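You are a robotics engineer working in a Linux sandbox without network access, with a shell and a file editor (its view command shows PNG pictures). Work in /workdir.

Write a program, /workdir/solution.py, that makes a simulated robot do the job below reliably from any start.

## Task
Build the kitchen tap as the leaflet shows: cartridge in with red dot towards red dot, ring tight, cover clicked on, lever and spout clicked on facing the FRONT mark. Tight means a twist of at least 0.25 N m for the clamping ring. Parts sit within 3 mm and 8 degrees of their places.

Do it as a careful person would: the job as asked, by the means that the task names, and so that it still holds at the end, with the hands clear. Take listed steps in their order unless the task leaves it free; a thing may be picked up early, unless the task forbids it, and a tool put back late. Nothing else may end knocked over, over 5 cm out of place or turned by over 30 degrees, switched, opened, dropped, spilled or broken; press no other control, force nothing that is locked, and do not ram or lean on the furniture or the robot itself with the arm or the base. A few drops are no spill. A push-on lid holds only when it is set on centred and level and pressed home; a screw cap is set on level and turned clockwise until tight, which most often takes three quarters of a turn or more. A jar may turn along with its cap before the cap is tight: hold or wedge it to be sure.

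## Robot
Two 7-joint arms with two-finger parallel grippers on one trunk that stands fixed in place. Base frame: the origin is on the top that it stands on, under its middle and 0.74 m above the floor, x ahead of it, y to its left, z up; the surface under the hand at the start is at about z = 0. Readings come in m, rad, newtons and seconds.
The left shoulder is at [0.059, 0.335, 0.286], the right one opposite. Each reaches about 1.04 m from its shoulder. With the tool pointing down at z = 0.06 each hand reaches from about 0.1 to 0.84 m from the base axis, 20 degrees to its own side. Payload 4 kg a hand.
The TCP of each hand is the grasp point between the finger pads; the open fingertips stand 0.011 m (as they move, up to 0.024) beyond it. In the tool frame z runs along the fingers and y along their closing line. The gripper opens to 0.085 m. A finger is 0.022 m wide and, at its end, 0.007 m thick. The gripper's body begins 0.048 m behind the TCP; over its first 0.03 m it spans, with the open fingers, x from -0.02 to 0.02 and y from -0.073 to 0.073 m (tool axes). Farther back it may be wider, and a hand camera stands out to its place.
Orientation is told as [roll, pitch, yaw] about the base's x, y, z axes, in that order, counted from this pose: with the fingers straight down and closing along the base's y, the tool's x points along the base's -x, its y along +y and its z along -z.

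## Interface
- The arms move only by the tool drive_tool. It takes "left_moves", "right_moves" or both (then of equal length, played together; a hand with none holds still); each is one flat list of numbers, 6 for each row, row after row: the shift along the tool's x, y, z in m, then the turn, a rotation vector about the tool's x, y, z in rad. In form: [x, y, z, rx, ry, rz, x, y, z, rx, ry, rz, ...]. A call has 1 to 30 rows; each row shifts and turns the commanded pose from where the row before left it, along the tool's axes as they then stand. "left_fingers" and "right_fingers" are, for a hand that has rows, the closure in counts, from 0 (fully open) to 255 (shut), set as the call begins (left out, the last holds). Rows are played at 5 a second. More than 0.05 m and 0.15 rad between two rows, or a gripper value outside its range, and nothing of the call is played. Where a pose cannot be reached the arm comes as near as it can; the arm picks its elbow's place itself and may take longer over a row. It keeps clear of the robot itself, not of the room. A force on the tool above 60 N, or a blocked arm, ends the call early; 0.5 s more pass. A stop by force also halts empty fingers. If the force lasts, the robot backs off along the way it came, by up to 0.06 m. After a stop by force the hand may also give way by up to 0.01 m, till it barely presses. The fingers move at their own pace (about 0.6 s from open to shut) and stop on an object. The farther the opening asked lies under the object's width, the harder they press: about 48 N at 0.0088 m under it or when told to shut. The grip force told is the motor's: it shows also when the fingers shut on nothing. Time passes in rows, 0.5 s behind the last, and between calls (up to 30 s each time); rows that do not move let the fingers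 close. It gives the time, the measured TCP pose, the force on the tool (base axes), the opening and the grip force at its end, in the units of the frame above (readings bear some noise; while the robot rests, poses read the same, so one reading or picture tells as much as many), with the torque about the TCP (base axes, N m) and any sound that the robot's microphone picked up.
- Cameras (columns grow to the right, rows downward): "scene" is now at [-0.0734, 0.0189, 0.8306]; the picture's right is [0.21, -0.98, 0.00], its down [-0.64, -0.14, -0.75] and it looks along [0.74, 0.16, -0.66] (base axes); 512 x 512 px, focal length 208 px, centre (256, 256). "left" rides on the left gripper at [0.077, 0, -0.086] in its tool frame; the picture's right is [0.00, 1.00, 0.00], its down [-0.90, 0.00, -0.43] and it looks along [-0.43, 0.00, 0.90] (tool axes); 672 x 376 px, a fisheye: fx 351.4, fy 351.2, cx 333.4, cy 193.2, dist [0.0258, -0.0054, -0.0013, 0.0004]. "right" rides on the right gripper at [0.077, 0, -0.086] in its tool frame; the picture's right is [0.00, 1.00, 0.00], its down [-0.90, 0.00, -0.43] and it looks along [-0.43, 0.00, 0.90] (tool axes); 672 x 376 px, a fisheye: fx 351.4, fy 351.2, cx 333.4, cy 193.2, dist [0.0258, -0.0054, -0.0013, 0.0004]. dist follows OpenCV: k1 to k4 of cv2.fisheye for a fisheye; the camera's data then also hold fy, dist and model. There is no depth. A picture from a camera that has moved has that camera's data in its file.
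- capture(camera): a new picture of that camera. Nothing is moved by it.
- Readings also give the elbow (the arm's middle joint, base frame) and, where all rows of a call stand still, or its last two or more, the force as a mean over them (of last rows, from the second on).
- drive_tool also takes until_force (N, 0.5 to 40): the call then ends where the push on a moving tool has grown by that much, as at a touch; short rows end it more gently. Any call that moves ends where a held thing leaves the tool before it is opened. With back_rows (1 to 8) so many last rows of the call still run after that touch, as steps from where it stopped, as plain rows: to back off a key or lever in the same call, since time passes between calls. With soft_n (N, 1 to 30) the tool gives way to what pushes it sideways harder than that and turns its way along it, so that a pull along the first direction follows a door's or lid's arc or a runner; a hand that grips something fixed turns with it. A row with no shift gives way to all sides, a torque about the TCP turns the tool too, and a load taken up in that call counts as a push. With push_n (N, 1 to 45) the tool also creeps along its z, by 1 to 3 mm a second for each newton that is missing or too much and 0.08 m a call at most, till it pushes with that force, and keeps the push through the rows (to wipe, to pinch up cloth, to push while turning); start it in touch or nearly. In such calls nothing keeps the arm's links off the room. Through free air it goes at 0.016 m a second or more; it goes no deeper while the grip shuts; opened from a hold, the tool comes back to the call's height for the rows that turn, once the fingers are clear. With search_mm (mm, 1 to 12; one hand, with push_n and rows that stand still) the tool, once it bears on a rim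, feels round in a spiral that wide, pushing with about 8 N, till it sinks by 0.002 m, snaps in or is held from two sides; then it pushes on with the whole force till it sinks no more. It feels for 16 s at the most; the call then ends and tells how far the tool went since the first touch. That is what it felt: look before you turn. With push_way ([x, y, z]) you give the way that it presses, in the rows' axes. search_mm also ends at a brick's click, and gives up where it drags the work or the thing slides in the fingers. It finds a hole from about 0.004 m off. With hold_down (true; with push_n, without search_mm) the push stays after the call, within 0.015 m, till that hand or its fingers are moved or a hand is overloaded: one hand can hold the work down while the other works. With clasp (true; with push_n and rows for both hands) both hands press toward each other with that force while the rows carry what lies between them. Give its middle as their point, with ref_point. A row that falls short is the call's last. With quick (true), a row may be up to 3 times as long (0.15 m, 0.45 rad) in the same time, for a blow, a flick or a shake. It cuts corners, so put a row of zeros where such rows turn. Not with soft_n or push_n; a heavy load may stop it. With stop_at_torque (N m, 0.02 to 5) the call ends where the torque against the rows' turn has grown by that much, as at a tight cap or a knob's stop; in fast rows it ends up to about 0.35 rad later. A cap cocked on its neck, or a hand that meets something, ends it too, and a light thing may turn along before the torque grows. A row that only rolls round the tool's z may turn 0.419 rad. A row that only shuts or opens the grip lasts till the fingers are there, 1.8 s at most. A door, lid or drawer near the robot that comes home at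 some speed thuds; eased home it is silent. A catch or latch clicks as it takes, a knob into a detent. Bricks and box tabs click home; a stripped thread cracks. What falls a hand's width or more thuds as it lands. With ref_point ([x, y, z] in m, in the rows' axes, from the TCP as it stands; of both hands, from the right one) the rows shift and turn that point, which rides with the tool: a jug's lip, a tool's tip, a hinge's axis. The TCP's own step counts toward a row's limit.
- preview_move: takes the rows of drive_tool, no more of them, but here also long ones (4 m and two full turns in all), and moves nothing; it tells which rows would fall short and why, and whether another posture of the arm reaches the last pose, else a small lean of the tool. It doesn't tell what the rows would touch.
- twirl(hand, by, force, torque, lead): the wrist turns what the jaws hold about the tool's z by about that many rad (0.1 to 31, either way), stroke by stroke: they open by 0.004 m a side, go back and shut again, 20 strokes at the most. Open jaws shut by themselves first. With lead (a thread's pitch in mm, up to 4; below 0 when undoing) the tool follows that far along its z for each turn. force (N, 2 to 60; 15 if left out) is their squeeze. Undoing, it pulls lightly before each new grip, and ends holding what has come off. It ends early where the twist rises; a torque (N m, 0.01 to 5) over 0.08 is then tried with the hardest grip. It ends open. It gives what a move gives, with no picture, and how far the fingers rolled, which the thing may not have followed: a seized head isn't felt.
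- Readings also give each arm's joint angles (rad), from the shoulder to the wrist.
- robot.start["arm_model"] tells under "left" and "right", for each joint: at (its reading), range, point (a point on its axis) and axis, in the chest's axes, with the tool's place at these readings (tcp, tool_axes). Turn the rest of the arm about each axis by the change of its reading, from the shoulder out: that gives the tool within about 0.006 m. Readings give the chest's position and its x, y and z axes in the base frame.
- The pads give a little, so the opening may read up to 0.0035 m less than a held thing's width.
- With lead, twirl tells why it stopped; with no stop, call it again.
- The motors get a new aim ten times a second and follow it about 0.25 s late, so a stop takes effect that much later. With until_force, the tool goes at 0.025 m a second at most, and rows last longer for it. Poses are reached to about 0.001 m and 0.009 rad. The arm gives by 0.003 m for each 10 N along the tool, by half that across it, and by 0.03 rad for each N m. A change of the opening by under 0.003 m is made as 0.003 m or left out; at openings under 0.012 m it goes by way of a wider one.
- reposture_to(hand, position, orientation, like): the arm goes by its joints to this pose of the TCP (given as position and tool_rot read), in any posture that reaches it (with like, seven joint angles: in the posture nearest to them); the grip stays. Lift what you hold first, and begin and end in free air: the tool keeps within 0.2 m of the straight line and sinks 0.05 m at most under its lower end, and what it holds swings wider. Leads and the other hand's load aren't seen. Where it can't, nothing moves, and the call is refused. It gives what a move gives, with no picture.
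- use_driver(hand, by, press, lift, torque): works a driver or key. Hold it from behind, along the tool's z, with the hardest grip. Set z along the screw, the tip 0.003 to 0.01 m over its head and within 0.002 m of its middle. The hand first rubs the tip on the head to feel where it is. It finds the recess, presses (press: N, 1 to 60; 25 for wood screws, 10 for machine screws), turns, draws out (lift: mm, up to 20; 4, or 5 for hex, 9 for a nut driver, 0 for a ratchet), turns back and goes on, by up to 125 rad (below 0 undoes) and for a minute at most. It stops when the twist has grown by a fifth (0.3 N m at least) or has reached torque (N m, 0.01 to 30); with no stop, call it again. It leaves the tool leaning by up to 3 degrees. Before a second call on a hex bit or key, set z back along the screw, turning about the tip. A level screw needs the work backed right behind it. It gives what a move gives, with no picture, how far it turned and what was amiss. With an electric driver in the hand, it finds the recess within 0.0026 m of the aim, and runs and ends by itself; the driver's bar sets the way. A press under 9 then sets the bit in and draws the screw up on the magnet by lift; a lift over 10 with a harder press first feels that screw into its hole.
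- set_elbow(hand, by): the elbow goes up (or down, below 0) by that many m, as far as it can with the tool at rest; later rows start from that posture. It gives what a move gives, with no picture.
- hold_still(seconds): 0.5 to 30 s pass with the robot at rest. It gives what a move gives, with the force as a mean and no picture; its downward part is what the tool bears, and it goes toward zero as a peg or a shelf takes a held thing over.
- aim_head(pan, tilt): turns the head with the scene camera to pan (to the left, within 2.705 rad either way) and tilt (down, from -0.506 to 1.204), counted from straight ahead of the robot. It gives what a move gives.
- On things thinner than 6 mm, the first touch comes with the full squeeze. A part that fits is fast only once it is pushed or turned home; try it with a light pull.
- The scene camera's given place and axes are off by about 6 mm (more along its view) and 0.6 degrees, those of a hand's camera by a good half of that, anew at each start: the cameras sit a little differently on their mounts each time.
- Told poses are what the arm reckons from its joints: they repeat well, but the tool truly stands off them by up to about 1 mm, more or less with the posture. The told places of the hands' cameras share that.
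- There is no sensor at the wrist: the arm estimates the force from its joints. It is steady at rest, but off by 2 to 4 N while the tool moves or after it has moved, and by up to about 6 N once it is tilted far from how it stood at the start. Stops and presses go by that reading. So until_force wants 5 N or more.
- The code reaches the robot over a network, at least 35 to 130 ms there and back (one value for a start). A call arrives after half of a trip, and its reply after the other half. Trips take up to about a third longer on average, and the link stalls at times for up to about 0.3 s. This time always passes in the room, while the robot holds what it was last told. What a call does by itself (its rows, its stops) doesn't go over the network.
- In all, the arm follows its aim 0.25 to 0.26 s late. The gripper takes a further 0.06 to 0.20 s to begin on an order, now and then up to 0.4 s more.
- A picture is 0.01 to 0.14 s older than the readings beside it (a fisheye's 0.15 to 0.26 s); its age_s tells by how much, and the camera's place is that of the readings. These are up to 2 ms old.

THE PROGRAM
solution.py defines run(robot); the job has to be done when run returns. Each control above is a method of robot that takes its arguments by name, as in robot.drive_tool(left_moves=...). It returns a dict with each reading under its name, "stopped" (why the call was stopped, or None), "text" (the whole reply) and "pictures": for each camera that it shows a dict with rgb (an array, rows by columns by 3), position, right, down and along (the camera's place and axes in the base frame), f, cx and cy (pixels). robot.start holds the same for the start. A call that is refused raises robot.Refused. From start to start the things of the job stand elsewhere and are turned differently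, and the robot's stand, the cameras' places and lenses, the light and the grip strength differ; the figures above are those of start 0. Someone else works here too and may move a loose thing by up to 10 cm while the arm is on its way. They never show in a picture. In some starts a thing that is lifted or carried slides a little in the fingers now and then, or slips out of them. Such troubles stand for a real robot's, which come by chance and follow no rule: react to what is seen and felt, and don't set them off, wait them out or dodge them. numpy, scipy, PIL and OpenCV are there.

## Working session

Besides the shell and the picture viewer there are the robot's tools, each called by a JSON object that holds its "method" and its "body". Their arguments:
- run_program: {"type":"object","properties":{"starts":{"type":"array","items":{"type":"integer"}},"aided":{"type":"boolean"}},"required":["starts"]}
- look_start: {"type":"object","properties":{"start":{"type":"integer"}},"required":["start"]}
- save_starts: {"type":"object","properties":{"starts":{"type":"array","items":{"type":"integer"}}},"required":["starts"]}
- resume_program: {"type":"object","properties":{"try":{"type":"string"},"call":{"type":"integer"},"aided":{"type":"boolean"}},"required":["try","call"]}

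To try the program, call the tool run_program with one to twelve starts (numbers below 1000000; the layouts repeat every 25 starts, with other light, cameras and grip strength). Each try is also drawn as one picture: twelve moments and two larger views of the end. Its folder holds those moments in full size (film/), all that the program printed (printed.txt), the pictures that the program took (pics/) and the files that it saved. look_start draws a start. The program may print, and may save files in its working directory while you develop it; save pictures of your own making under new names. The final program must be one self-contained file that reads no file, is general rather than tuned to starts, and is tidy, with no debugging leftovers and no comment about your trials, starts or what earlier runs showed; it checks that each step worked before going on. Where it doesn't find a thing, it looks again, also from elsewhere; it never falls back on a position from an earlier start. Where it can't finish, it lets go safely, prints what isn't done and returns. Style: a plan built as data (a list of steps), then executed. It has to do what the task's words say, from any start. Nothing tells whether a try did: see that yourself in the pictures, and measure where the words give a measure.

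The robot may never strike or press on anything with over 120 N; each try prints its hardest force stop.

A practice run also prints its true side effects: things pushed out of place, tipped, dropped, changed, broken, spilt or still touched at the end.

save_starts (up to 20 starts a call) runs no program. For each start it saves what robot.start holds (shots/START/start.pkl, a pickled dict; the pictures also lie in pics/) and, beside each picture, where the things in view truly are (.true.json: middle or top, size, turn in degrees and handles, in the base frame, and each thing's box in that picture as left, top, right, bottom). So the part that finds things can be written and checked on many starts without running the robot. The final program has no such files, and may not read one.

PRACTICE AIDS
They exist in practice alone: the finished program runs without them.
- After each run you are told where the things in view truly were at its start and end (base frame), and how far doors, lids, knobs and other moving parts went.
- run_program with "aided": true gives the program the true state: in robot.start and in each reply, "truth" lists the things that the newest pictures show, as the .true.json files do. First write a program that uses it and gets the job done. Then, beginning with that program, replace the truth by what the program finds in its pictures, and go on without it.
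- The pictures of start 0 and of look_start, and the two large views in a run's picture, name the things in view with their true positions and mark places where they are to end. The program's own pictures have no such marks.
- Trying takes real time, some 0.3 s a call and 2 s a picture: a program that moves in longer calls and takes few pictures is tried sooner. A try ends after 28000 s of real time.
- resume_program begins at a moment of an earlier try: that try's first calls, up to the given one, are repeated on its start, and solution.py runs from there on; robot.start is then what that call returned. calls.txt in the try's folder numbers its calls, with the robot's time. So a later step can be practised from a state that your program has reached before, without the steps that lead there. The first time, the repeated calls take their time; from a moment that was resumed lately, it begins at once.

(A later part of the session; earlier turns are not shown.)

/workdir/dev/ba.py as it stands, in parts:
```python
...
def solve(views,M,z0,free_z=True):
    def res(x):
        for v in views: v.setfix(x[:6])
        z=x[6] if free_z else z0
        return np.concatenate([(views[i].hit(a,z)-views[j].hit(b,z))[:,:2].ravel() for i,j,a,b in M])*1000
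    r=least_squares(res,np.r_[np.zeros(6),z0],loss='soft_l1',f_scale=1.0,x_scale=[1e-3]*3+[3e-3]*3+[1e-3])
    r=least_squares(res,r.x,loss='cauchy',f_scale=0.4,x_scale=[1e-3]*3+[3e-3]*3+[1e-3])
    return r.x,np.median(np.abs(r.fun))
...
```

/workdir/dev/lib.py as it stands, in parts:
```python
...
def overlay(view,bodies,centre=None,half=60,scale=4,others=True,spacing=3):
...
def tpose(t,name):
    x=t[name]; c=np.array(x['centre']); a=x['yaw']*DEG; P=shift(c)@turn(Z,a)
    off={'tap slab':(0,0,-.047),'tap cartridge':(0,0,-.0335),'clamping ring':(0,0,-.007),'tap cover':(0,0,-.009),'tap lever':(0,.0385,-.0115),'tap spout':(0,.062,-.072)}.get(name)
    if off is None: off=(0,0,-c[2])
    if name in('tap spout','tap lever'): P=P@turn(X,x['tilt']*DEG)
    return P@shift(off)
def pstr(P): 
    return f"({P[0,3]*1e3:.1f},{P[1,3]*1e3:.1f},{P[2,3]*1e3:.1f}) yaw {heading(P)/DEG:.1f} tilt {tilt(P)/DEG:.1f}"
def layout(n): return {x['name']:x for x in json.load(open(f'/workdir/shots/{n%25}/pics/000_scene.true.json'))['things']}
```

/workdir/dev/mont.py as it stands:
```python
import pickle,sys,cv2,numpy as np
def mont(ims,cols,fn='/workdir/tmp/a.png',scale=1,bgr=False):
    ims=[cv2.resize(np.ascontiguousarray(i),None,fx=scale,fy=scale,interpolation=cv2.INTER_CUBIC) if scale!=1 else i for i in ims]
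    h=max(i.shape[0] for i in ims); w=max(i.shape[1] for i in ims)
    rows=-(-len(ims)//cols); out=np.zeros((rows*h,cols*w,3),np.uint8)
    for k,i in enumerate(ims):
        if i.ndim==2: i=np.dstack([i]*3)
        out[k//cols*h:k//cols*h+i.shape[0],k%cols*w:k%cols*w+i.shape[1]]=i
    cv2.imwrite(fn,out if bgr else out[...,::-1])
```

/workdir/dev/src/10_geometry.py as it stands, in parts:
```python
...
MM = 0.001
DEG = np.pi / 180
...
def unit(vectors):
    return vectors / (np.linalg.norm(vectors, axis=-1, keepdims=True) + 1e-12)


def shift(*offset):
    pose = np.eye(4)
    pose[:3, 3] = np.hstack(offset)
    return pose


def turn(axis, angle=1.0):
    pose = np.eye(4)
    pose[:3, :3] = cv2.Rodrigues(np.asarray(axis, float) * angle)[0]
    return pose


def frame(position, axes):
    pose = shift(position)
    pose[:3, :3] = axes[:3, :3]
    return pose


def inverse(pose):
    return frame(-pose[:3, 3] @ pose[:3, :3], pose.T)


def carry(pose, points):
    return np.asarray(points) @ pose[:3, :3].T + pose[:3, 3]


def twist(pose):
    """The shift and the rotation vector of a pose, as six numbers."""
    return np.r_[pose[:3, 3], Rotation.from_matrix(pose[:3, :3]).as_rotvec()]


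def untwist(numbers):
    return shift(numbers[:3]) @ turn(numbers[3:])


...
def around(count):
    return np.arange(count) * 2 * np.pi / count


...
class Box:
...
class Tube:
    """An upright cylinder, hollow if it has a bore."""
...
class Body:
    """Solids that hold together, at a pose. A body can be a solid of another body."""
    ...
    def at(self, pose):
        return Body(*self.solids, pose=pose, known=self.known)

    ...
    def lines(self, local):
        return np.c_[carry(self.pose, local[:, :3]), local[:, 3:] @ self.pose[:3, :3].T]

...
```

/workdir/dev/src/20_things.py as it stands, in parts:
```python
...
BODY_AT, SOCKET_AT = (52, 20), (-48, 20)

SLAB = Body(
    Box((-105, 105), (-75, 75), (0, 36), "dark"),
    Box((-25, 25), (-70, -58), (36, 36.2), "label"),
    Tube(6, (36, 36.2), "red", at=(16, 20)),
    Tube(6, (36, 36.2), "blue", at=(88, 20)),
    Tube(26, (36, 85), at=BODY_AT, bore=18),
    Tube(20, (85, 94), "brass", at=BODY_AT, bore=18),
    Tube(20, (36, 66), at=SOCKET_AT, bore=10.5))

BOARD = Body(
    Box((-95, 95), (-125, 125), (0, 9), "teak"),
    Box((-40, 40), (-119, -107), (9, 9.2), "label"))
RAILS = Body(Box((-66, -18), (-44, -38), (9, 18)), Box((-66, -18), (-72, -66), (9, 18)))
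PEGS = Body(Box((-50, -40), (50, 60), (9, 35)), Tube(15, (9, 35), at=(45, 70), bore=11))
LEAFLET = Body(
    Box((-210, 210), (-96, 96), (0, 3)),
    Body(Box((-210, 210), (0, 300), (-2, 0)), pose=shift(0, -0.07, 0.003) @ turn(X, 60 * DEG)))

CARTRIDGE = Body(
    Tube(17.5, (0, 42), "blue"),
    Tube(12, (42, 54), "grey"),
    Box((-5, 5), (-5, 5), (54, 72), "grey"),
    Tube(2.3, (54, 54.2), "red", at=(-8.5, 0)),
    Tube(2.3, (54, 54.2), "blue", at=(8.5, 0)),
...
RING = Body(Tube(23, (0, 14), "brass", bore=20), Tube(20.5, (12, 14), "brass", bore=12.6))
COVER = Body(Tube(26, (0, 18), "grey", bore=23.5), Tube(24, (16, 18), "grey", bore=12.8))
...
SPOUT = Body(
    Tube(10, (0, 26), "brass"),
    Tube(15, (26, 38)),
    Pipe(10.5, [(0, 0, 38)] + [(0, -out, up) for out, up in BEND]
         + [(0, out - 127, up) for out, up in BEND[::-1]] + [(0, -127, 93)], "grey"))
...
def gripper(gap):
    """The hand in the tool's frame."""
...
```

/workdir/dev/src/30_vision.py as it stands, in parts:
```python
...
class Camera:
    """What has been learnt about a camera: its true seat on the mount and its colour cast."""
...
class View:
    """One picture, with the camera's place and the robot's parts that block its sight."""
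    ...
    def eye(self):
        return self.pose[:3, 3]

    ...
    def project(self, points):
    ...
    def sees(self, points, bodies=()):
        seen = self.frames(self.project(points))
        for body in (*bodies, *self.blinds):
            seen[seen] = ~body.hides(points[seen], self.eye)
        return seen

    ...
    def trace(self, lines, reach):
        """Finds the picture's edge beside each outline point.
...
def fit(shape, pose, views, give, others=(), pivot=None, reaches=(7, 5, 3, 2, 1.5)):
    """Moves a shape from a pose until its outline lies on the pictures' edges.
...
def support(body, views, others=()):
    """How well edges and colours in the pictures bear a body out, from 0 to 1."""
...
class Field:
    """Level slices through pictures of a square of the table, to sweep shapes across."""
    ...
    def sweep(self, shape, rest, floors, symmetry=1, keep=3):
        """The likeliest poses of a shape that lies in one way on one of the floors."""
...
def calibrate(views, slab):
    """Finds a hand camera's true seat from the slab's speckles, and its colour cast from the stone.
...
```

View /workdir/tmp/a.png

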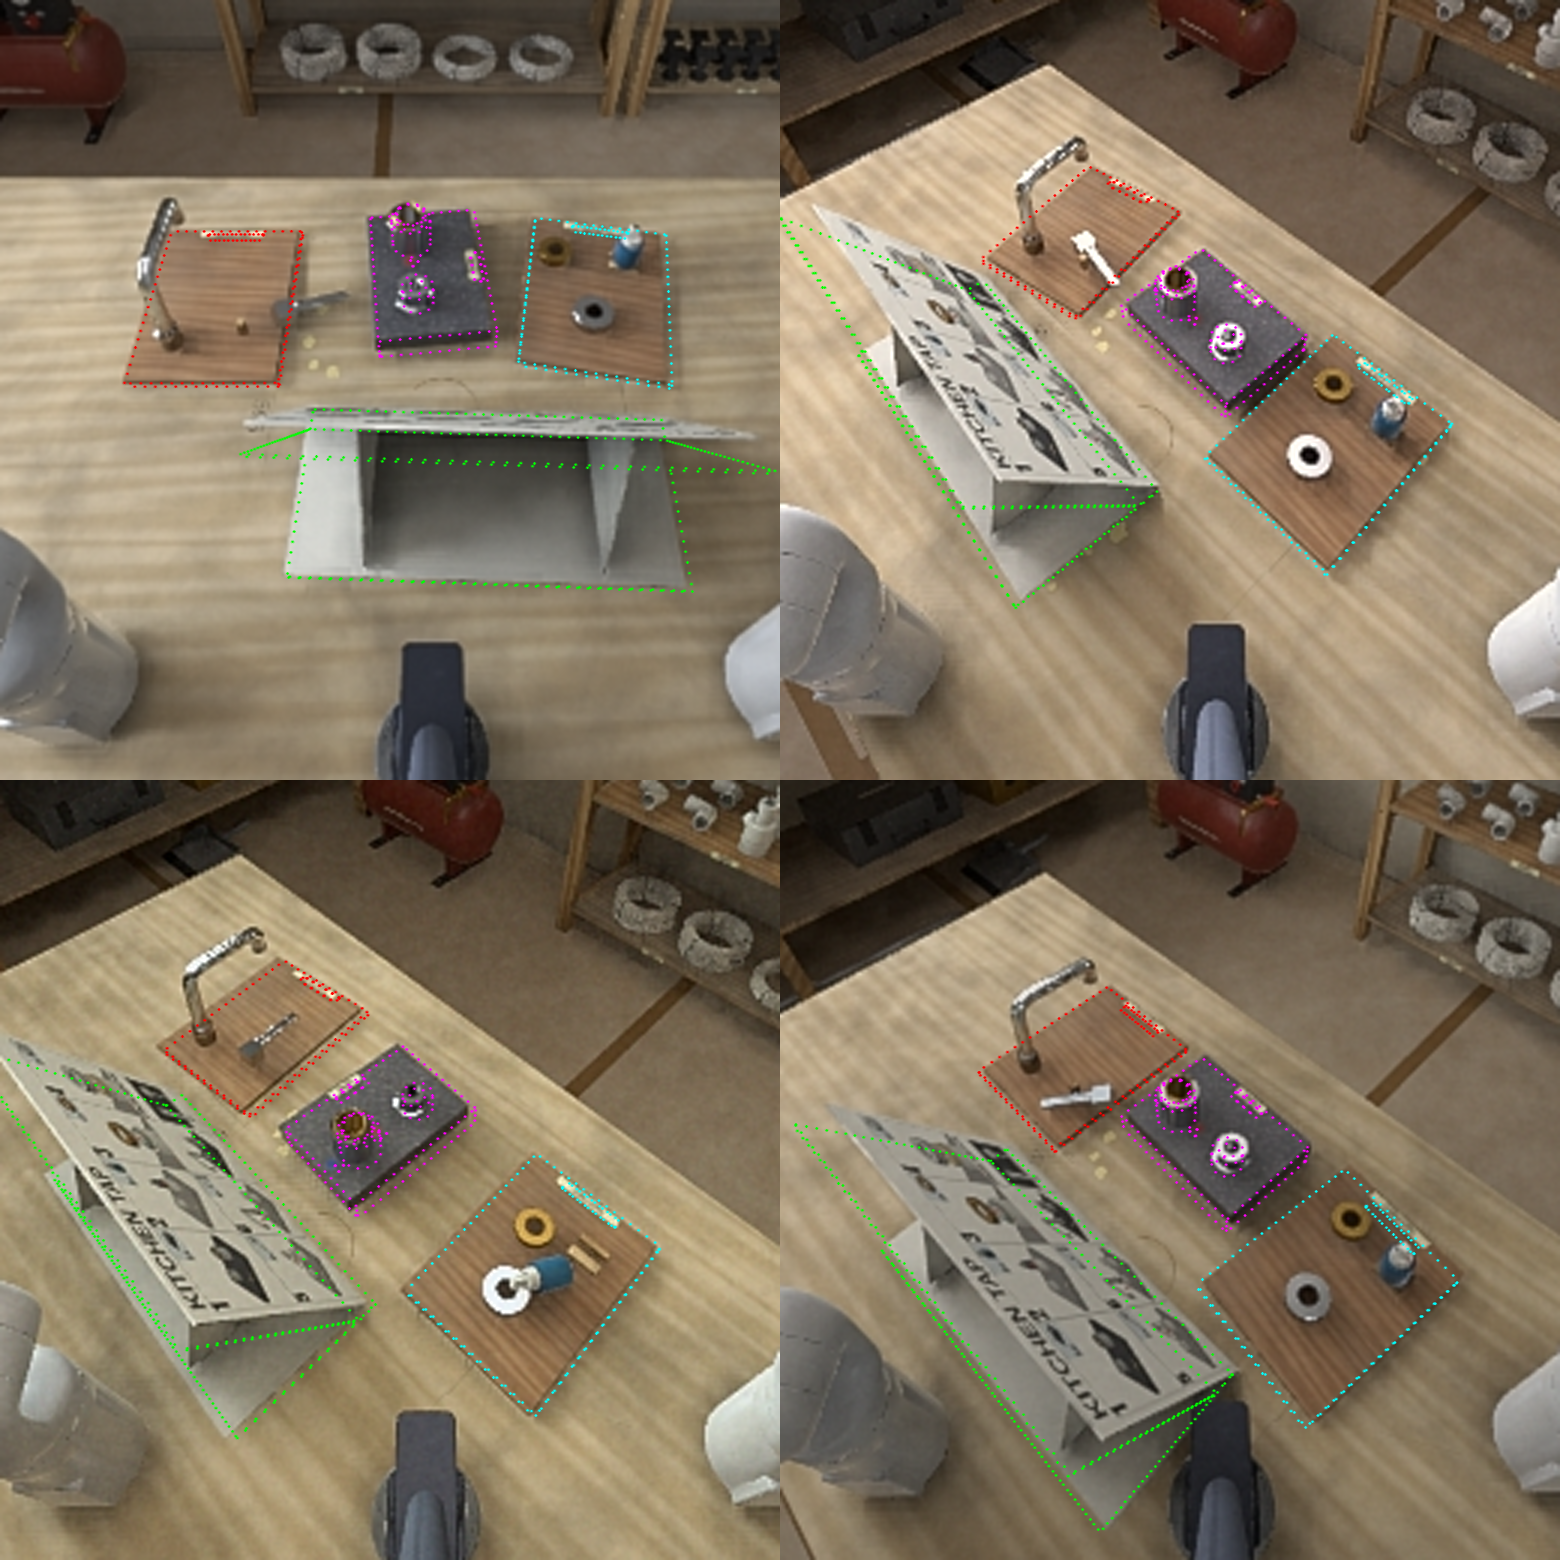

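```bash
cd /workdir; python - <<'E'
s=open('dev/src/20_things.py').read()
s=s.replace('''    Box((-210, 210), (-96, 96), (0, 3)),
    Body(Box((-210, 210), (0, 300), (-2, 0)), pose=shift(0, -0.07, 0.003) @ turn(X, 60 * DEG)))''','''    Box((-210, 210), (-96, 96), (0, 3), "grey"),
    Body(Box((-210, 210), (0, 297), (-2, 0), "grey"),
         pose=shift(0, -0.095, 0.003) @ turn(X, 62 * DEG)))''')
open('dev/src/20_things.py','w').write(s)
E
cat > tmp/t5.py <<'E'
exec(open('/workdir/dev/lib.py').read())
FLAT=np.r_[.02,.02,.002,.3*DEG,.3*DEG,5*DEG]
ims=[]
for n in (25,28,31,32,35,48):
    S=pickle.load(open(f'runs/017_start{n}/shots.pkl','rb')); s=S[0]; T=layout(n)
    v=View(s['pic'],Camera(),[]); t=time.time()
    F=Field([v],np.array([.45,0,0]),.7,.006); B=[]
    for name,shape,keep in(('tap leaflet',LEAFLET,5),('tap slab',SLAB,4),('valve parts board',BOARD,6)):
        print(n,name,pstr(tpose(T,name)), pstr(tpose(T,'spout parts board')) if 'board' in name else '')
        R=[]
        for sc,P in F.sweep(shape,np.eye(4),[0],keep=keep):
            Q=fit(shape,P,[v],FLAT,reaches=(4,3,2,1.5)); R.append((support(shape.at(Q),[v]),sc,Q))
        R.sort(key=lambda r:-r[0][0]*(.5+r[0][1]))
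        for su,sc,Q in R[:keep-2]: print('     %.2f'%sc,np.array(su),pstr(Q))
        B+=[shape.at(r[2]) for r in R[:1+2*('board' in name)]]
    print(time.time()-t)
    ims.append(overlay(v,B,np.array([.35,.05,.05]),130,2))
mont(ims,3)
E
python tmp/t5.py
```

```text
25 tap leaflet (249.0,-58.0,0.0) yaw 88.0 tilt 0.0 
     0.42 [0.57 0.97] (237.2,-52.3,-1.0) yaw 87.7 tilt 0.3
     0.35 [0.5  0.92] (240.7,62.5,0.1) yaw 89.0 tilt 0.0
     0.34 [0.52 0.73] (50.0,243.9,-0.5) yaw -90.0 tilt 0.3
25 tap slab (540.0,8.0,0.0) yaw 6.0 tilt 0.0 
     0.28 [0.51 0.53] (543.4,13.2,-0.5) yaw 6.4 tilt 0.0
     0.29 [0.37 0.24] (543.2,14.2,-0.3) yaw -173.7 tilt 0.0
25 valve parts board (521.0,-220.0,0.0) yaw 80.0 tilt 0.0 (510.0,290.0,0.0) yaw 90.0 tilt 0.0
     0.26 [0.61 0.6 ] (514.2,296.5,0.3) yaw 90.3 tilt 0.2
     0.24 [0.56 0.29] (509.6,296.6,-0.1) yaw -89.6 tilt 0.1
     0.23 [0.44 0.47] (652.7,534.3,-0.1) yaw -0.4 tilt 0.0
     0.24 [0.43 0.4 ] (567.7,-4.5,0.0) yaw 96.0 tilt 0.0
1.6229584217071533
28 tap leaflet (340.0,277.0,0.0) yaw 41.0 tilt 0.0 
     0.40 [0.67 0.99] (346.1,272.0,-1.2) yaw 40.9 tilt 0.9
     0.39 [0.59 0.93] (347.8,273.4,-0.9) yaw -139.2 tilt 0.4
     0.35 [0.45 0.77] (260.6,198.3,-0.9) yaw -139.2 tilt 0.4
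28 tap slab (468.0,1.0,0.0) yaw 43.0 tilt 0.0 
     0.29 [0.58 0.37] (472.0,-3.3,-0.9) yaw 42.4 tilt 0.0
     0.28 [0.39 0.26] (472.9,-4.1,-0.6) yaw -138.2 tilt 0.0
28 valve parts board (306.0,-146.0,0.0) yaw 45.0 tilt 0.0 (649.0,204.0,0.0) yaw 56.0 tilt 0.0
     0.28 [0.61 0.73] (310.8,-145.7,-0.2) yaw 44.9 tilt 0.1
     0.27 [0.58 0.63] (650.0,196.9,0.1) yaw 55.8 tilt 0.0
     0.27 [0.57 0.29] (308.8,-143.7,-0.6) yaw -135.0 tilt 0.0
     0.26 [0.59 0.22] (649.4,197.8,0.0) yaw -124.3 tilt 0.0
1.2897963523864746
31 tap leaflet (287.0,284.0,0.0) yaw 45.0 tilt 0.0 
     0.38 [0.64 0.97] (287.1,296.3,0.3) yaw 44.7 tilt 0.8
     0.38 [0.42 0.87] (274.0,283.3,0.1) yaw -135.6 tilt 0.1
     0.33 [0.37 0.83] (352.5,363.1,-0.5) yaw -134.7 tilt 0.3
31 tap slab (441.0,70.0,0.0) yaw 133.0 tilt 0.0 
     0.32 [0.65 0.46] (446.8,79.8,-0.2) yaw 133.0 tilt 0.0
     0.30 [0.45 0.2 ] (446.8,79.2,-0.0) yaw -46.9 tilt 0.0
31 valve parts board (246.0,-123.0,0.0) yaw 47.0 tilt 0.0 (622.0,257.0,0.0) yaw 52.0 tilt 0.0
     0.26 [0.56 0.62] (246.9,-114.8,0.1) yaw 46.8 tilt 0.1
     0.27 [0.59 0.55] (627.2,272.6,-0.0) yaw 51.4 tilt 0.0
     0.26 [0.65 0.28] (627.2,272.2,0.3) yaw -128.4 tilt 0.0
     0.25 [0.48 0.51] (458.3,64.0,-0.1) yaw 43.3 tilt 0.0
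1.370941162109375
32 tap leaflet (270.0,272.0,0.0) yaw 40.0 tilt 0.0 
     0.39 [0.71 0.99] (269.3,279.8,0.3) yaw 40.9 tilt 1.1
     0.39 [0.51 0.98] (269.7,279.9,0.7) yaw -139.2 tilt 0.1
     0.35 [0.5  0.96] (353.0,352.5,0.8) yaw 40.9 tilt 0.9
32 tap slab (419.0,71.0,0.0) yaw -133.0 tilt 0.0 
     0.32 [0.65 0.47] (420.2,79.9,-1.1) yaw -132.5 tilt 0.0
     0.28 [0.43 0.28] (429.8,89.1,-0.1) yaw 47.4 tilt 0.0
32 valve parts board (256.0,-110.0,0.0) yaw 47.0 tilt 0.0 (601.0,233.0,0.0) yaw 45.0 tilt 0.0
     0.26 [0.68 0.59] (598.1,242.7,0.4) yaw 45.3 tilt 0.1
     0.25 [0.67 0.34] (597.5,243.9,-0.2) yaw -134.7 tilt 0.1
     0.26 [0.46 0.5 ] (909.3,361.0,-0.2) yaw -44.9 tilt 0.0
     0.25 [0.38 0.49] (912.7,399.5,-0.4) yaw 46.2 tilt 0.1
1.3617808818817139
35 tap leaflet (200.0,198.0,0.0) yaw 47.0 tilt 0.0 
     0.38 [0.64 0.99] (202.7,191.8,0.4) yaw 46.8 tilt 1.2
     0.39 [0.56 0.94] (202.4,191.5,-0.2) yaw -133.4 tilt 0.2
     0.33 [0.36 0.87] (276.5,285.6,-0.2) yaw 50.1 tilt 0.0
35 tap slab (421.0,0.0,0.0) yaw 43.0 tilt 0.0 
     0.30 [0.66 0.37] (427.6,-6.2,-0.3) yaw 43.0 tilt 0.0
     0.26 [0.27 0.29] (142.2,96.5,-0.4) yaw -135.0 tilt 0.0
35 valve parts board (226.0,-137.0,0.0) yaw 38.0 tilt 0.0 (566.0,198.0,0.0) yaw 45.0 tilt 0.0
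     0.28 [0.59 0.58] (569.2,194.1,0.2) yaw 45.6 tilt 0.1
     0.24 [0.46 0.5 ] (884.9,309.7,0.0) yaw -44.9 tilt 0.0
     0.25 [0.56 0.22] (568.3,194.3,0.1) yaw -134.0 tilt 0.0
     0.24 [0.38 0.49] (889.1,349.8,-0.2) yaw 46.1 tilt 0.0
1.265845537185669
48 tap leaflet (242.0,170.0,0.0) yaw 42.0 tilt 0.0 
     0.37 [0.58 0.93] (228.9,170.6,-0.6) yaw 43.8 tilt 0.7
     0.37 [0.52 0.79] (231.7,168.8,1.5) yaw -137.3 tilt 0.6
     0.31 [0.46 0.79] (144.4,88.7,-0.9) yaw 43.0 tilt 0.7
48 tap slab (483.0,-23.0,0.0) yaw -52.0 tilt 0.0 
     0.30 [0.58 0.38] (468.3,-21.3,-1.1) yaw -51.3 tilt 0.0
     0.28 [0.4  0.18] (470.1,-21.6,-0.8) yaw 128.7 tilt 0.0
48 valve parts board (267.0,-175.0,0.0) yaw 54.0 tilt 0.0 (654.0,214.0,0.0) yaw 43.0 tilt 0.0
     0.32 [0.64 0.74] (630.2,209.4,-0.2) yaw 43.4 tilt 0.0
     0.28 [0.58 0.77] (255.4,-174.6,-0.3) yaw 54.1 tilt 0.0
     0.25 [0.55 0.35] (254.2,-173.7,-0.6) yaw -126.0 tilt 0.0
     0.31 [0.59 0.26] (629.7,209.9,-0.2) yaw -136.3 tilt 0.0
1.275827407836914
```

```bash
cd /workdir; cat > tmp/t6.py <<'E'
exec(open('/workdir/dev/lib.py').read())
G=np.r_[[5*MM]*3,[2*DEG]*3]; D={}
for n in (25,28,31,32,35,48):
    S=pickle.load(open(f'runs/017_start{n}/shots.pkl','rb')); T=layout(n)
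    for h in('right','left'):
        cam=Camera(); V=[(s['tag'],View(s['pic'],cam,[gripper(s['gap']).at(s['tool'])])) for s in S if s['cam']==h]
        vs=[v for t,v in V if t=='slab']; P0=tpose(T,'tap slab'); t=time.time()
        ok=calibrate(vs,SLAB.at(P0)); t=time.time()-t
        P=fit(SLAB,P0,vs,G); e=twist(inverse(P0)@P); m=twist(cam.mount)
        one=np.array([carry(fit(SLAB,P,[v],G*[1,1,1,.1,.1,1]),(.052,.02,.1))-carry(P,(.052,.02,.1)) for v in vs])*1000
        print(n,h,ok,'%.1fs'%t,m[:3]*1000,m[3:]/DEG,cam.balance,'| err',e[:3]*1000,e[3:]/DEG,np.array(support(SLAB.at(P),vs)),'single',one.std(0))
        D[n,h]=(cam.mount,cam.balance,P)
pickle.dump(D,open('tmp/cal17.pkl','wb'))
E
python tmp/t6.py
```

```text
25 right True 1.7s [-1.82  1.26  0.62] [-0.36  0.15 -0.11] [1.   0.99 1.01] | err [ 0.01  0.07 -1.08] [-0.3  -0.14  0.04] [0.58 0.77] single [0.15 0.29 0.37]
25 left True 1.1s [ 4.2   1.99 -3.94] [-0.16  0.21  0.18] [1.06 1.   0.95] | err [-0.47 -1.06 -1.46] [-0.35 -0.05 -0.1 ] [0.55 0.75] single [0.37 0.71 0.47]
28 right True 1.2s [-0.31 -0.38  6.88] [-0.11  0.32 -0.14] [1.01 1.   0.99] | err [-0.03 -0.24 -1.17] [-0.26  0.12 -0.15] [0.53 0.76] single [0.52 0.33 0.3 ]
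28 left True 1.4s [ 4.81  0.76 -4.28] [-0.5   0.05  0.05] [1.03 1.01 0.97] | err [ 0.58  0.07 -0.36] [-0.24  0.1  -0.06] [0.55 0.75] single [0.5  0.48 0.25]
31 right True 1.2s [-1.72  1.87 -1.19] [ 0.09 -0.38 -0.01] [0.97 0.98 1.05] | err [-0.2  -0.22 -1.7 ] [-0.13 -0.12 -0.1 ] [0.58 0.78] single [0.51 0.55 0.41]
31 left True 1.1s [ 0.27 -0.32 -1.81] [0.03 0.42 0.01] [0.93 0.98 1.09] | err [-0.41 -1.49 -0.25] [-0.03 -0.03 -0.23] [0.53 0.77] single [0.42 0.37 0.42]
32 right True 1.6s [2.46 2.98 8.37] [-0.49  0.24 -0.19] [1.04 1.02 0.95] | err [-0.23 -0.37 -1.07] [-0.12  0.07  0.34] [0.58 0.72] single [0.26 0.22 0.26]
32 left True 1.3s [-2.87 -2.38  2.04] [-0.51  0.43 -0.08] [1.04 1.01 0.96] | err [-0.82 -0.3  -1.25] [ 0.15 -0.08  0.37] [0.57 0.67] single [0.45 0.59 0.33]
35 right True 1.1s [ 0.15  0.8  -2.3 ] [-0.26 -0.04 -0.21] [1.02 0.99 0.99] | err [ 0.44 -0.3  -1.39] [-0.26 -0.05 -0.2 ] [0.55 0.75] single [0.33 0.19 0.4 ]
35 left True 1.3s [-1.34 -2.89  0.11] [-0.42  0.13 -0.11] [0.98 0.99 1.02] | err [ 1.5   0.68 -0.5 ] [-0.35 -0.1  -0.13] [0.51 0.75] single [0.8  0.5  0.46]
48 right True 1.2s [ 3.14 -0.1   4.99] [-0.59 -0.16 -0.09] [0.95 1.   1.05] | err [-0.21  0.89 -0.93] [ 0.08 -0.12  0.36] [0.62 0.73] single [0.27 0.27 0.47]
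48 left True 1.2s [ 1.71  4.45 -0.17] [-0.41  0.13  0.08] [1.   0.98 1.02] | err [ 0.09  0.77 -0.75] [-0.17 -0.27  0.34] [0.61 0.73] single [0.26 0.26 0.31]
```

```bash
cd /workdir; cat >> dev/lib.py <<'E'
def load17(n,h):
    S=pickle.load(open(f'/workdir/runs/017_start{n}/shots.pkl','rb')); m,b,P=pickle.load(open('/workdir/tmp/cal17.pkl','rb'))[n,h]
    cam=Camera(m,b,True); V={}
    for s in S:
        if s['cam']==h: V.setdefault(s['tag'],[]).append(View(s['pic'],cam,[gripper(s['gap']).at(s['tool'])]))
    return V,P
E
cat > tmp/t7.py <<'E'
exec(open('/workdir/dev/lib.py').read())
V,P=load17(48,'right'); vs=V['slab']
P=fit(SLAB,tpose(layout(48),'tap slab'),vs,np.r_[.003,.003,1e-5,1e-5,1e-5,.02])
ims=[overlay(vs[i],[SLAB.at(P)],carry(P,(.052,.02,.075)),80,3.2) for i in (1,2,3)]+[overlay(vs[i],[SLAB.at(P)],carry(P,(-.048,.02,.055)),50,5.12) for i in (1,2,3)]+[overlay(vs[i],[SLAB.at(P)],carry(P,c),80,3.2) for i,c in ((1,(0,-.07,.03)),(3,(-.1,-.07,.03)),(4,(.1,.07,.03)))]
mont(ims,3)
E
python tmp/t7.py
```

```text
(no output)
```

View /workdir/tmp/a.png

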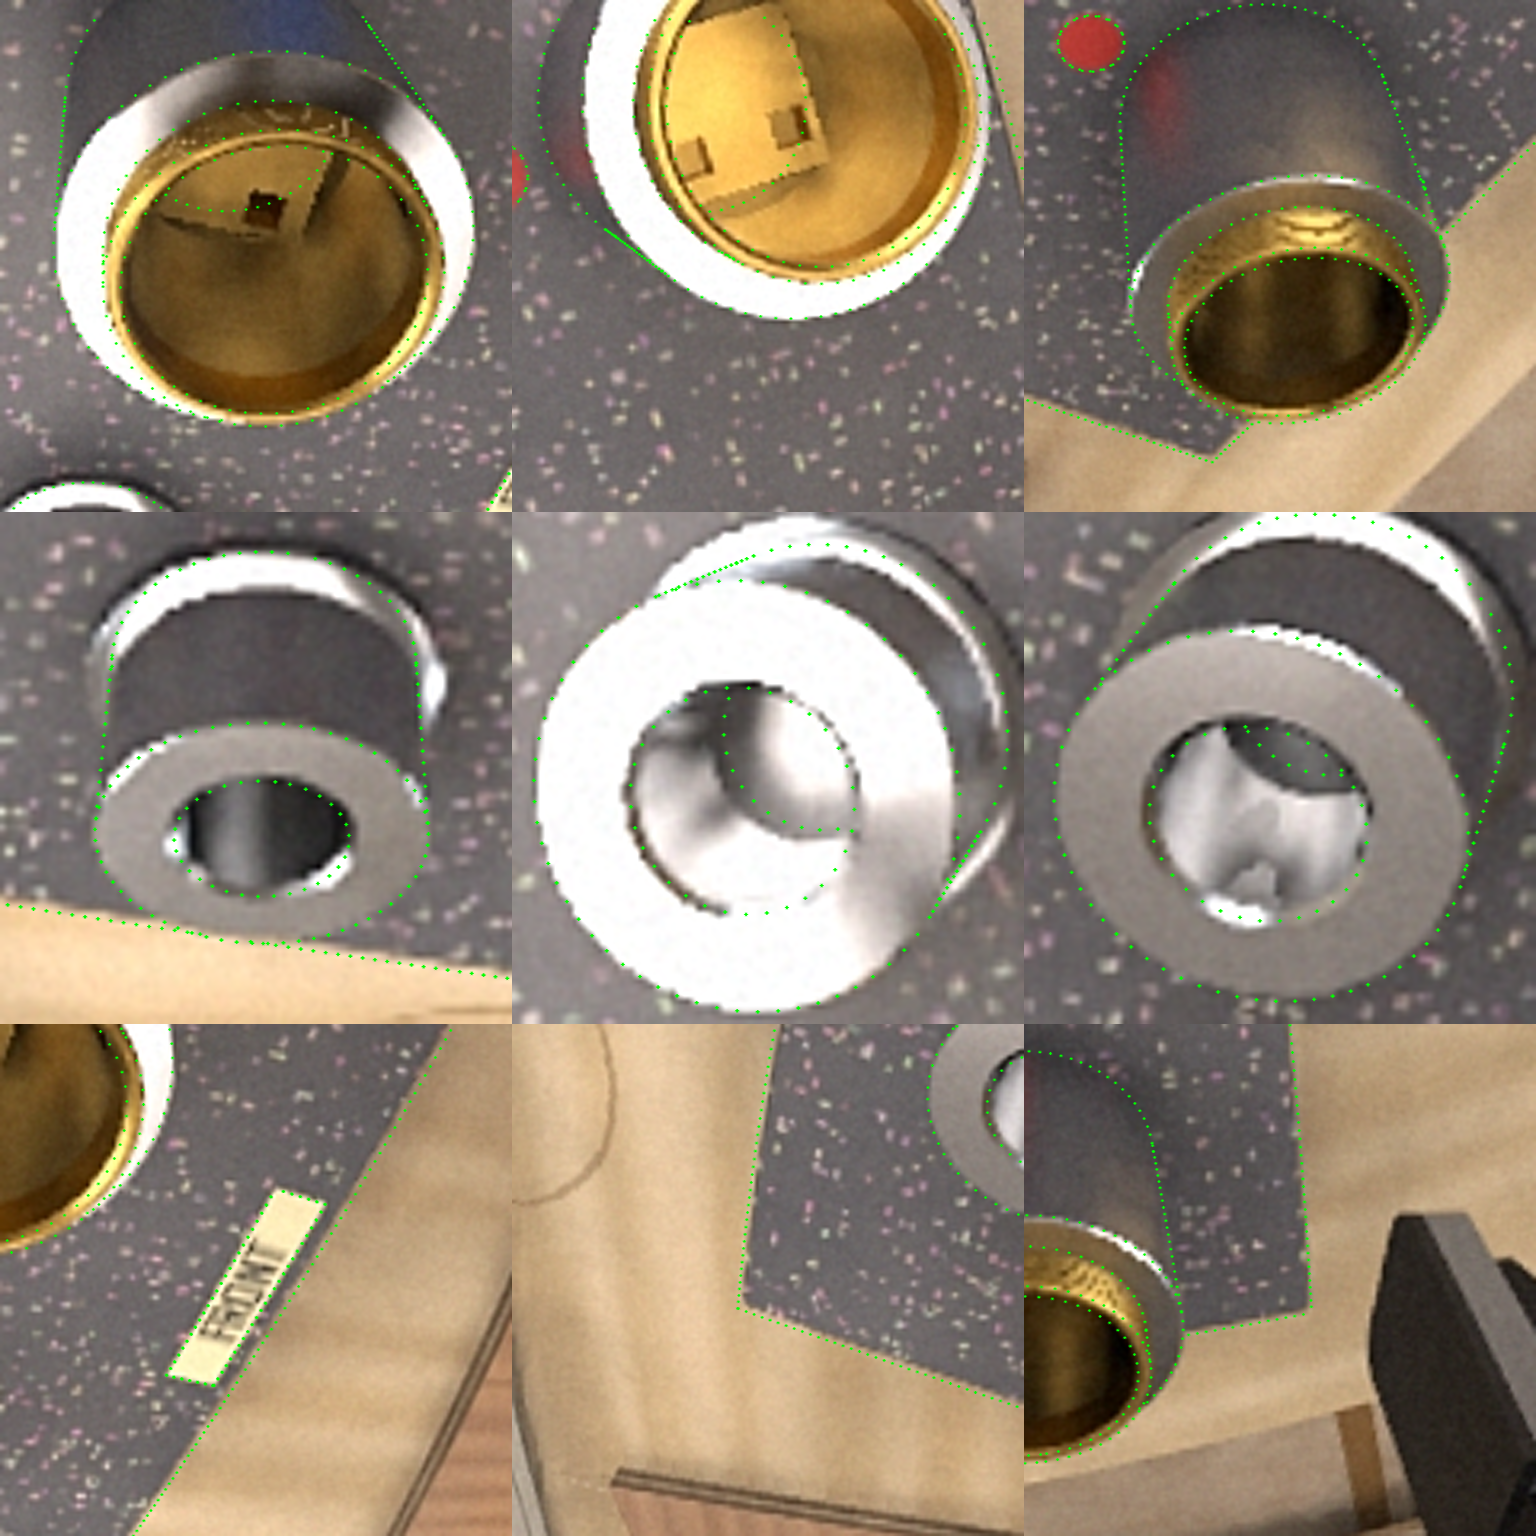

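```bash
cd /workdir; cat > dev/dims.py <<'E'
exec(open('/workdir/dev/lib.py').read())
def circle(p):
    a=around(60); return np.c_[p[0]+p[3]*np.cos(a),p[1]+p[3]*np.sin(a),p[2]+0*a,-np.sin(a),np.cos(a),0*a]*np.r_[MM,MM,MM,1,1,1]
def rect(p):  # x0,x1,y0,y1,z
    t=np.linspace(.05,.95,25); L=[]
    for x in p[:2]: L.append(np.c_[x+0*t,p[2]+(p[3]-p[2])*t,p[4]+0*t,0*t,0*t+1,0*t])
    for y in p[2:4]: L.append(np.c_[p[0]+(p[1]-p[0])*t,y+0*t,p[4]+0*t,0*t+1,0*t,0*t])
    return np.vstack(L)*np.r_[MM,MM,MM,1,1,1]
def measure(name,f,p,sets,shape,free=None,reaches=(4,3,2,1.5,1.5),sel=None):
    p=np.array(p,float); free=list(range(len(p))) if free is None else free; p0=p.copy()
    for reach in reaches:
        J=[];O=[];W=[]
        for vs,P in sets:
            B=shape.at(P); L=B.lines(f(p))
            for v in vs:
                k=v.sees(L[:,:3]+unit(v.eye-L[:,:3])*.003,[B])
                if sel is not None: k&=sel(f(p))
                if k.sum()<3: continue
                ac,of,cl=v.trace(L[k],reach); u=v.project(L[k,:3])
                J.append(np.array([((v.project(B.lines(f(p+np.eye(len(p))[i]*.01))[k,:3])-u)*ac).sum(1)/.01 for i in free]).T); O.append(of); W.append(cl)
        J,O,W=np.vstack(J),np.hstack(O),np.hstack(W); d=np.zeros(len(free))
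        for _ in range(8):
            w=W/(1+((O-J@d)/(.35*reach))**2); d=np.linalg.solve(J.T*w@J+np.eye(len(free))*1,J.T*w@O)
        p[free]+=d
    print(name.ljust(14),p0,'->',p,'clear %.2f'%W.mean(),'mad %.2f px'%np.median(np.abs(O-J@d)[W>.5]),len(O)); return p
E
cat > tmp/t8.py <<'E'
exec(open('/workdir/dev/dims.py').read())
sets=[]
for n in (25,28,31,32,35,48):
    for h in('right','left'):
        V,P=load17(n,h); P=fit(SLAB,tpose(layout(n),'tap slab'),V['slab'],np.r_[.003,.003,1e-5,1e-5,1e-5,.02]); sets.append((V['slab'],P))
for nm,f,p in (('top',rect,(-105,105,-75,75,36)),('foot',rect,(-105,105,-75,75,0)),('label',rect,(-25,25,-70,-58,36)),('red',circle,(16,20,36,6)),('blue',circle,(88,20,36,6)),('body',circle,(52,20,85,26)),('neckfoot',circle,(52,20,85,20)),('neck',circle,(52,20,94,20)),('bore',circle,(52,20,94,18)),('sock',circle,(-48,20,66,20)),('sbore',circle,(-48,20,66,11)),('flange',circle,(-48,20,38,23)),('flange in',circle,(-48,20,40,20))):
    measure(nm,f,p,sets,SLAB)
E
python tmp/t8.py
```

```text
top            [-105.  105.  -75.   75.   36.] -> [-104.91  104.72  -74.82   74.72   34.61] clear 0.85 mad 0.40 px 5613
foot           [-105.  105.  -75.   75.    0.] -> [-104.79  104.89  -75.21   75.15    8.18] clear 0.64 mad 0.36 px 741
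label          [-25.  25. -70. -58.  36.] -> [-25.21  25.1  -70.21 -57.87  35.85] clear 0.94 mad 0.23 px 6967
red            [16. 20. 36.  6.] -> [15.98 19.92 35.88  5.85] clear 0.84 mad 0.20 px 3605
blue           [88. 20. 36.  6.] -> [87.92 19.96 36.05  5.89] clear 0.80 mad 0.30 px 1602
body           [52. 20. 85. 26.] -> [51.99 19.97 85.23 25.92] clear 0.86 mad 0.43 px 3467
neckfoot       [52. 20. 85. 20.] -> [52.3  20.04 84.12 19.2 ] clear 0.70 mad 0.54 px 2334
neck           [52. 20. 94. 20.] -> [51.96 19.8  93.63 19.72] clear 0.80 mad 0.66 px 4126
bore           [52. 20. 94. 18.] -> [52.2  20.36 92.8  18.16] clear 0.88 mad 0.64 px 4132
sock           [-48.  20.  66.  20.] -> [-48.12  20.04  65.38  19.87] clear 0.90 mad 0.36 px 4275
sbore          [-48.  20.  66.  11.] -> [-48.07  19.97  65.79  11.34] clear 0.79 mad 0.37 px 4284
flange         [-48.  20.  38.  23.] -> [-48.05  19.99  39.83  23.03] clear 0.77 mad 0.37 px 2637
flange in      [-48.  20.  40.  20.] -> [-48.12  20.01  41.87  19.7 ] clear 0.85 mad 0.31 px 1655
```

```bash
cd /workdir; python - <<'E'
s=open('dev/src/20_things.py').read()
i=s.index('SLAB = Body('); j=s.index('BOARD = Body(')
s=s[:i]+'''SLAB = Body(
    Box((-104.8, 104.8), (-74.8, 74.8), (0, 34.7), "dark"),
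    Box((-25.1, 25.1), (-70.1, -57.9), (35.8, 36), "label"),
    Tube(5.9, (35.8, 36), "red", at=(16, 20)),
    Tube(5.9, (35.8, 36), "blue", at=(88, 20)),
    Tube(25.9, (34, 85.2), at=BODY_AT, bore=18.2),
    Tube(19.7, (85, 93.5), "brass", at=BODY_AT, bore=18.2),
    Tube(23, (34, 39.8), at=SOCKET_AT),
    Tube(19.85, (41.9, 65.6), at=SOCKET_AT, bore=11.3))

'''+s[j:]
open('dev/src/20_things.py','w').write(s)
E
python tmp/t6.py | cut -c1-200
cat > tmp/t9.py <<'E'
exec(open('/workdir/dev/dims.py').read())
from collections import defaultdict
sets=defaultdict(list)
FIXZ=np.r_[.003,.003,1e-5,1e-5,1e-5,.05]
for n in (25,28,31,32,35,48):
    T=layout(n); V,_=load17(n,'right'); vs=V['valve parts board']+V['tap cartridge']
    for nm,sh in (('clamping ring',RING),('tap cover',COVER),('tap cartridge',CARTRIDGE),('valve parts board',BOARD)):
        if T[nm]['tilt']>3 or (n==31 and 'cover' in nm): continue
        P=fit(sh,tpose(T,nm),vs,FIXZ); sets[nm].append((vs,P))
    V,_=load17(n,'left'); vs=V['spout parts board']+V['tap lever']
    sets['spout parts board'].append((vs,fit(BOARD,tpose(T,'spout parts board'),vs,FIXZ)))
    P=fit(SPOUT,tpose(T,'tap spout'),vs,np.r_[[.004]*3,[.05]*3]); sets['spout'].append((vs,P)); print(n,'spout',pstr(tpose(T,'tap spout')),pstr(P),np.array(support(SPOUT.at(P),vs)),pstr(inverse(sets['spout parts board'][-1][1])@P))
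S=pickle.load(open('runs/008_start41/shots.pkl','rb')); fx=pickle.load(open('tmp/fx41.pkl','rb'))
cams={h:Camera(untwist(np.array(fx[h][:6]))) for h in ('left','right')}
V=[View(s['pic'],cams[s['cam']],[gripper(.085).at(frame(*s['pose']))]) for s in S]; T=layout(41)
for name,shape,idx in (('tap cartridge',CARTRIDGE,range(0,5)),('clamping ring',RING,range(5,10)),('tap cover',COVER,range(10,15))):
    vs=[V[i] for i in idx]; sets[name].append((vs,fit(shape,tpose(T,name),vs,FIXZ)))
for nm,sh,L in (('clamping ring',RING,(('top',(0,0,14,23)),('hole',(0,0,14,12.6)),('hole2',(0,0,11,12.6)),('foot',(0,0,0,23)))),('tap cover',COVER,(('top',(0,0,18,26)),('hole',(0,0,18,12.8)))),
   ('tap cartridge',CARTRIDGE,(('foot',(0,0,0,17.5)),('top',(0,0,42,17.5)),('cfoot',(0,0,42,12)),('collar',(0,0,54,12)),('red',(-8.5,0,54,2.3)),('blue',(8.5,0,54,2.3))))):
    for k,p in L: measure(nm[-5:]+' '+k,circle,p,sets[nm],sh,reaches=(2.5,2,1.5,1.5))
measure('stem',rect,(-5,5,-5,5,71),sets['tap cartridge'],CARTRIDGE,reaches=(2.5,2,1.5))
for b in('valve parts board','spout parts board'):
    measure(b[:5],rect,(-95,95,-125,125,9),sets[b],BOARD); measure('label',rect,(-40,40,-119,-107,9),sets[b],BOARD,reaches=(7,6,4,3,2))
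ims=[]
for vs,P in sets['spout'][:2]: ims+=[overlay(v,[SPOUT.at(P)],carry(P,(0,-.05,.08)),170,1.5) for v in vs[:3]]
vs,P=sets['valve parts board'][2]; ims+=[overlay(v,[RAILS.at(P),BOARD.at(P)],carry(P,(-.04,-.07,.01)),70,3.6) for v in vs[:2]]
vs,P=sets['spout parts board'][0]; ims+=[overlay(v,[PEGS.at(P)],carry(P,(0,.06,.01)),90,2.8) for v in vs[1:2]]
mont(ims,3)
E
python tmp/t9.py
```

```text
25 right True 1.1s [-1.82  1.26  0.62] [-0.36  0.15 -0.11] [1.   0.99 1.01] | err [-0.17  0.24 -0.16] [-0.13 -0.02  0.02] [0.66 0.79] single [0.33 0.27 0.21]
25 left True 1.0s [ 4.21  1.99 -3.94] [-0.16  0.2   0.18] [1.06 1.   0.95] | err [-0.64 -1.   -0.67] [-0.26  0.1  -0.05] [0.64 0.78] single [0.1  0.15 0.37]
28 right True 1.1s [-0.32 -0.38  6.88] [-0.11  0.32 -0.14] [1.01 1.   0.99] | err [-0.17 -0.12 -0.31] [-0.1   0.25 -0.14] [0.64 0.76] single [0.23 0.14 0.16]
28 left True 1.2s [ 4.81  0.76 -4.27] [-0.5   0.05  0.05] [1.03 1.01 0.97] | err [0.31 0.19 0.4 ] [-0.07  0.26 -0.04] [0.66 0.77] single [0.23 0.08 0.15]
31 right True 1.2s [-1.72  1.86 -1.19] [ 0.09 -0.38 -0.01] [0.97 0.98 1.05] | err [-0.29 -0.15 -0.49] [ 0.08 -0.01 -0.09] [0.67 0.79] single [0.17 0.26 0.2 ]
31 left True 1.0s [ 0.27 -0.32 -1.81] [0.03 0.42 0.01] [0.93 0.98 1.09] | err [-0.57 -1.44  0.65] [ 0.02  0.05 -0.25] [0.59 0.78] single [0.2  0.16 0.34]
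32 right True 1.0s [2.46 2.98 8.37] [-0.49  0.24 -0.19] [1.04 1.02 0.95] | err [-0.33 -0.28 -0.1 ] [0.01 0.08 0.31] [0.68 0.74] single [0.12 0.1  0.24]
32 left True 1.1s [-2.87 -2.38  2.04] [-0.51  0.43 -0.08] [1.04 1.01 0.96] | err [-0.97 -0.21 -0.37] [ 0.1  -0.01  0.28] [0.67 0.69] single [0.26 0.18 0.16]
35 right True 0.9s [ 0.15  0.8  -2.3 ] [-0.26 -0.04 -0.21] [1.02 0.99 0.99] | err [ 0.35 -0.18 -0.44] [-0.18  0.13 -0.17] [0.63 0.76] single [0.14 0.22 0.41]
35 left True 1.0s [-1.33 -2.88  0.11] [-0.42  0.12 -0.11] [0.98 0.99 1.02] | err [1.36 0.79 0.33] [-0.17  0.05 -0.11] [0.62 0.76] single [0.44 0.23 0.52]
48 right True 1.0s [ 3.14 -0.1   4.99] [-0.59 -0.16 -0.09] [0.95 1.   1.05] | err [-0.38  0.97  0.08] [ 0.11 -0.05  0.33] [0.71 0.75] single [0.05 0.16 0.33]
48 left True 1.1s [ 1.7   4.45 -0.17] [-0.41  0.14  0.08] [1.   0.98 1.02] | err [-0.12  0.88  0.14] [-0.01 -0.08  0.37] [0.69 0.75] single [0.15 0.15 0.23]
25 spout (439.3,335.0,11.3) yaw 90.0 tilt 3.0 (440.2,333.5,7.6) yaw 89.9 tilt 2.5 [0.5  0.28] (44.9,72.0,7.6) yaw 0.1 tilt 2.5
28 spout (615.5,280.7,11.3) yaw 56.0 tilt 3.0 (615.5,281.4,8.5) yaw 55.9 tilt 2.7 [0.5  0.28] (44.2,73.1,8.5) yaw -0.3 tilt 2.7
31 spout (594.2,335.4,11.3) yaw 52.0 tilt 3.0 (596.0,336.3,8.8) yaw 51.7 tilt 2.8 [0.45 0.31] (45.2,73.9,8.8) yaw 0.1 tilt 2.8
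32 spout (582.6,315.4,11.3) yaw 45.0 tilt 3.0 (583.9,315.4,7.5) yaw 44.8 tilt 2.4 [0.49 0.3 ] (44.3,72.8,7.5) yaw -0.3 tilt 2.4
35 spout (547.6,279.4,11.3) yaw 45.0 tilt 3.0 (547.8,281.4,8.8) yaw 45.6 tilt 2.9 [0.45 0.27] (44.2,71.2,8.8) yaw 0.3 tilt 2.9
48 spout (639.2,296.0,11.3) yaw 43.0 tilt 3.0 (638.9,296.8,7.8) yaw 43.1 tilt 3.0 [0.4 0.3] (44.6,74.4,7.8) yaw -0.2 tilt 3.0
 ring top      [ 0.  0. 14. 23.] -> [ 0.02 -0.03 13.48 22.81] clear 0.93 mad 0.30 px 2160
 ring hole     [ 0.   0.  14.  12.6] -> [-0.   -0.02 13.73 12.5 ] clear 0.98 mad 0.23 px 2156
 ring hole2    [ 0.   0.  11.  12.6] -> [-0.   -0.02 13.73 12.5 ] clear 0.98 mad 0.23 px 2156
 ring foot     [ 0.  0.  0. 23.] -> [-0.09  0.04  0.11 22.91] clear 0.84 mad 0.36 px 888
cover top      [ 0.  0. 18. 26.] -> [-0.06  0.04 17.59 25.83] clear 0.91 mad 0.32 px 1712
cover hole     [ 0.   0.  18.  12.8] -> [ 0.01  0.03 17.67 12.63] clear 0.98 mad 0.22 px 1715
ridge foot     [ 0.   0.   0.  17.5] -> [-0.09  0.04  0.91 17.51] clear 0.77 mad 0.29 px 752
ridge top      [ 0.   0.  42.  17.5] -> [-0.11 -0.03 41.16 17.46] clear 0.81 mad 0.30 px 1319
ridge cfoot    [ 0.  0. 42. 12.] -> [-0.08  0.04 41.33 12.09] clear 0.92 mad 0.28 px 821
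ridge collar   [ 0.  0. 54. 12.] -> [-0.33 -0.1  54.09 11.45] clear 0.78 mad 0.60 px 1386
ridge red      [-8.5  0.  54.   2.3] -> [-8.39  0.03 53.29  2.16] clear 0.82 mad 0.33 px 924
ridge blue     [ 8.5  0.  54.   2.3] -> [ 8.28 -0.02 53.19  2.17] clear 0.85 mad 0.30 px 1491
stem           [-5.  5. -5.  5. 71.] -> [-4.62  5.41 -4.24  4.75 70.66] clear 0.72 mad 0.46 px 2597
valve          [ -95.   95. -125.  125.    9.] -> [ -94.91   94.76 -122.78  127.92    7.86] clear 0.78 mad 0.42 px 2892
label          [ -40.   40. -119. -107.    9.] -> [ -45.76   44.59 -118.87 -107.47    8.83] clear 0.89 mad 0.33 px 3180
spout          [ -95.   95. -125.  125.    9.] -> [ -94.85   93.87 -122.36  127.78    8.42] clear 0.74 mad 0.43 px 3096
label          [ -40.   40. -119. -107.    9.] -> [ -45.63   44.75 -119.05 -107.37    9.04] clear 0.84 mad 0.38 px 2971
```

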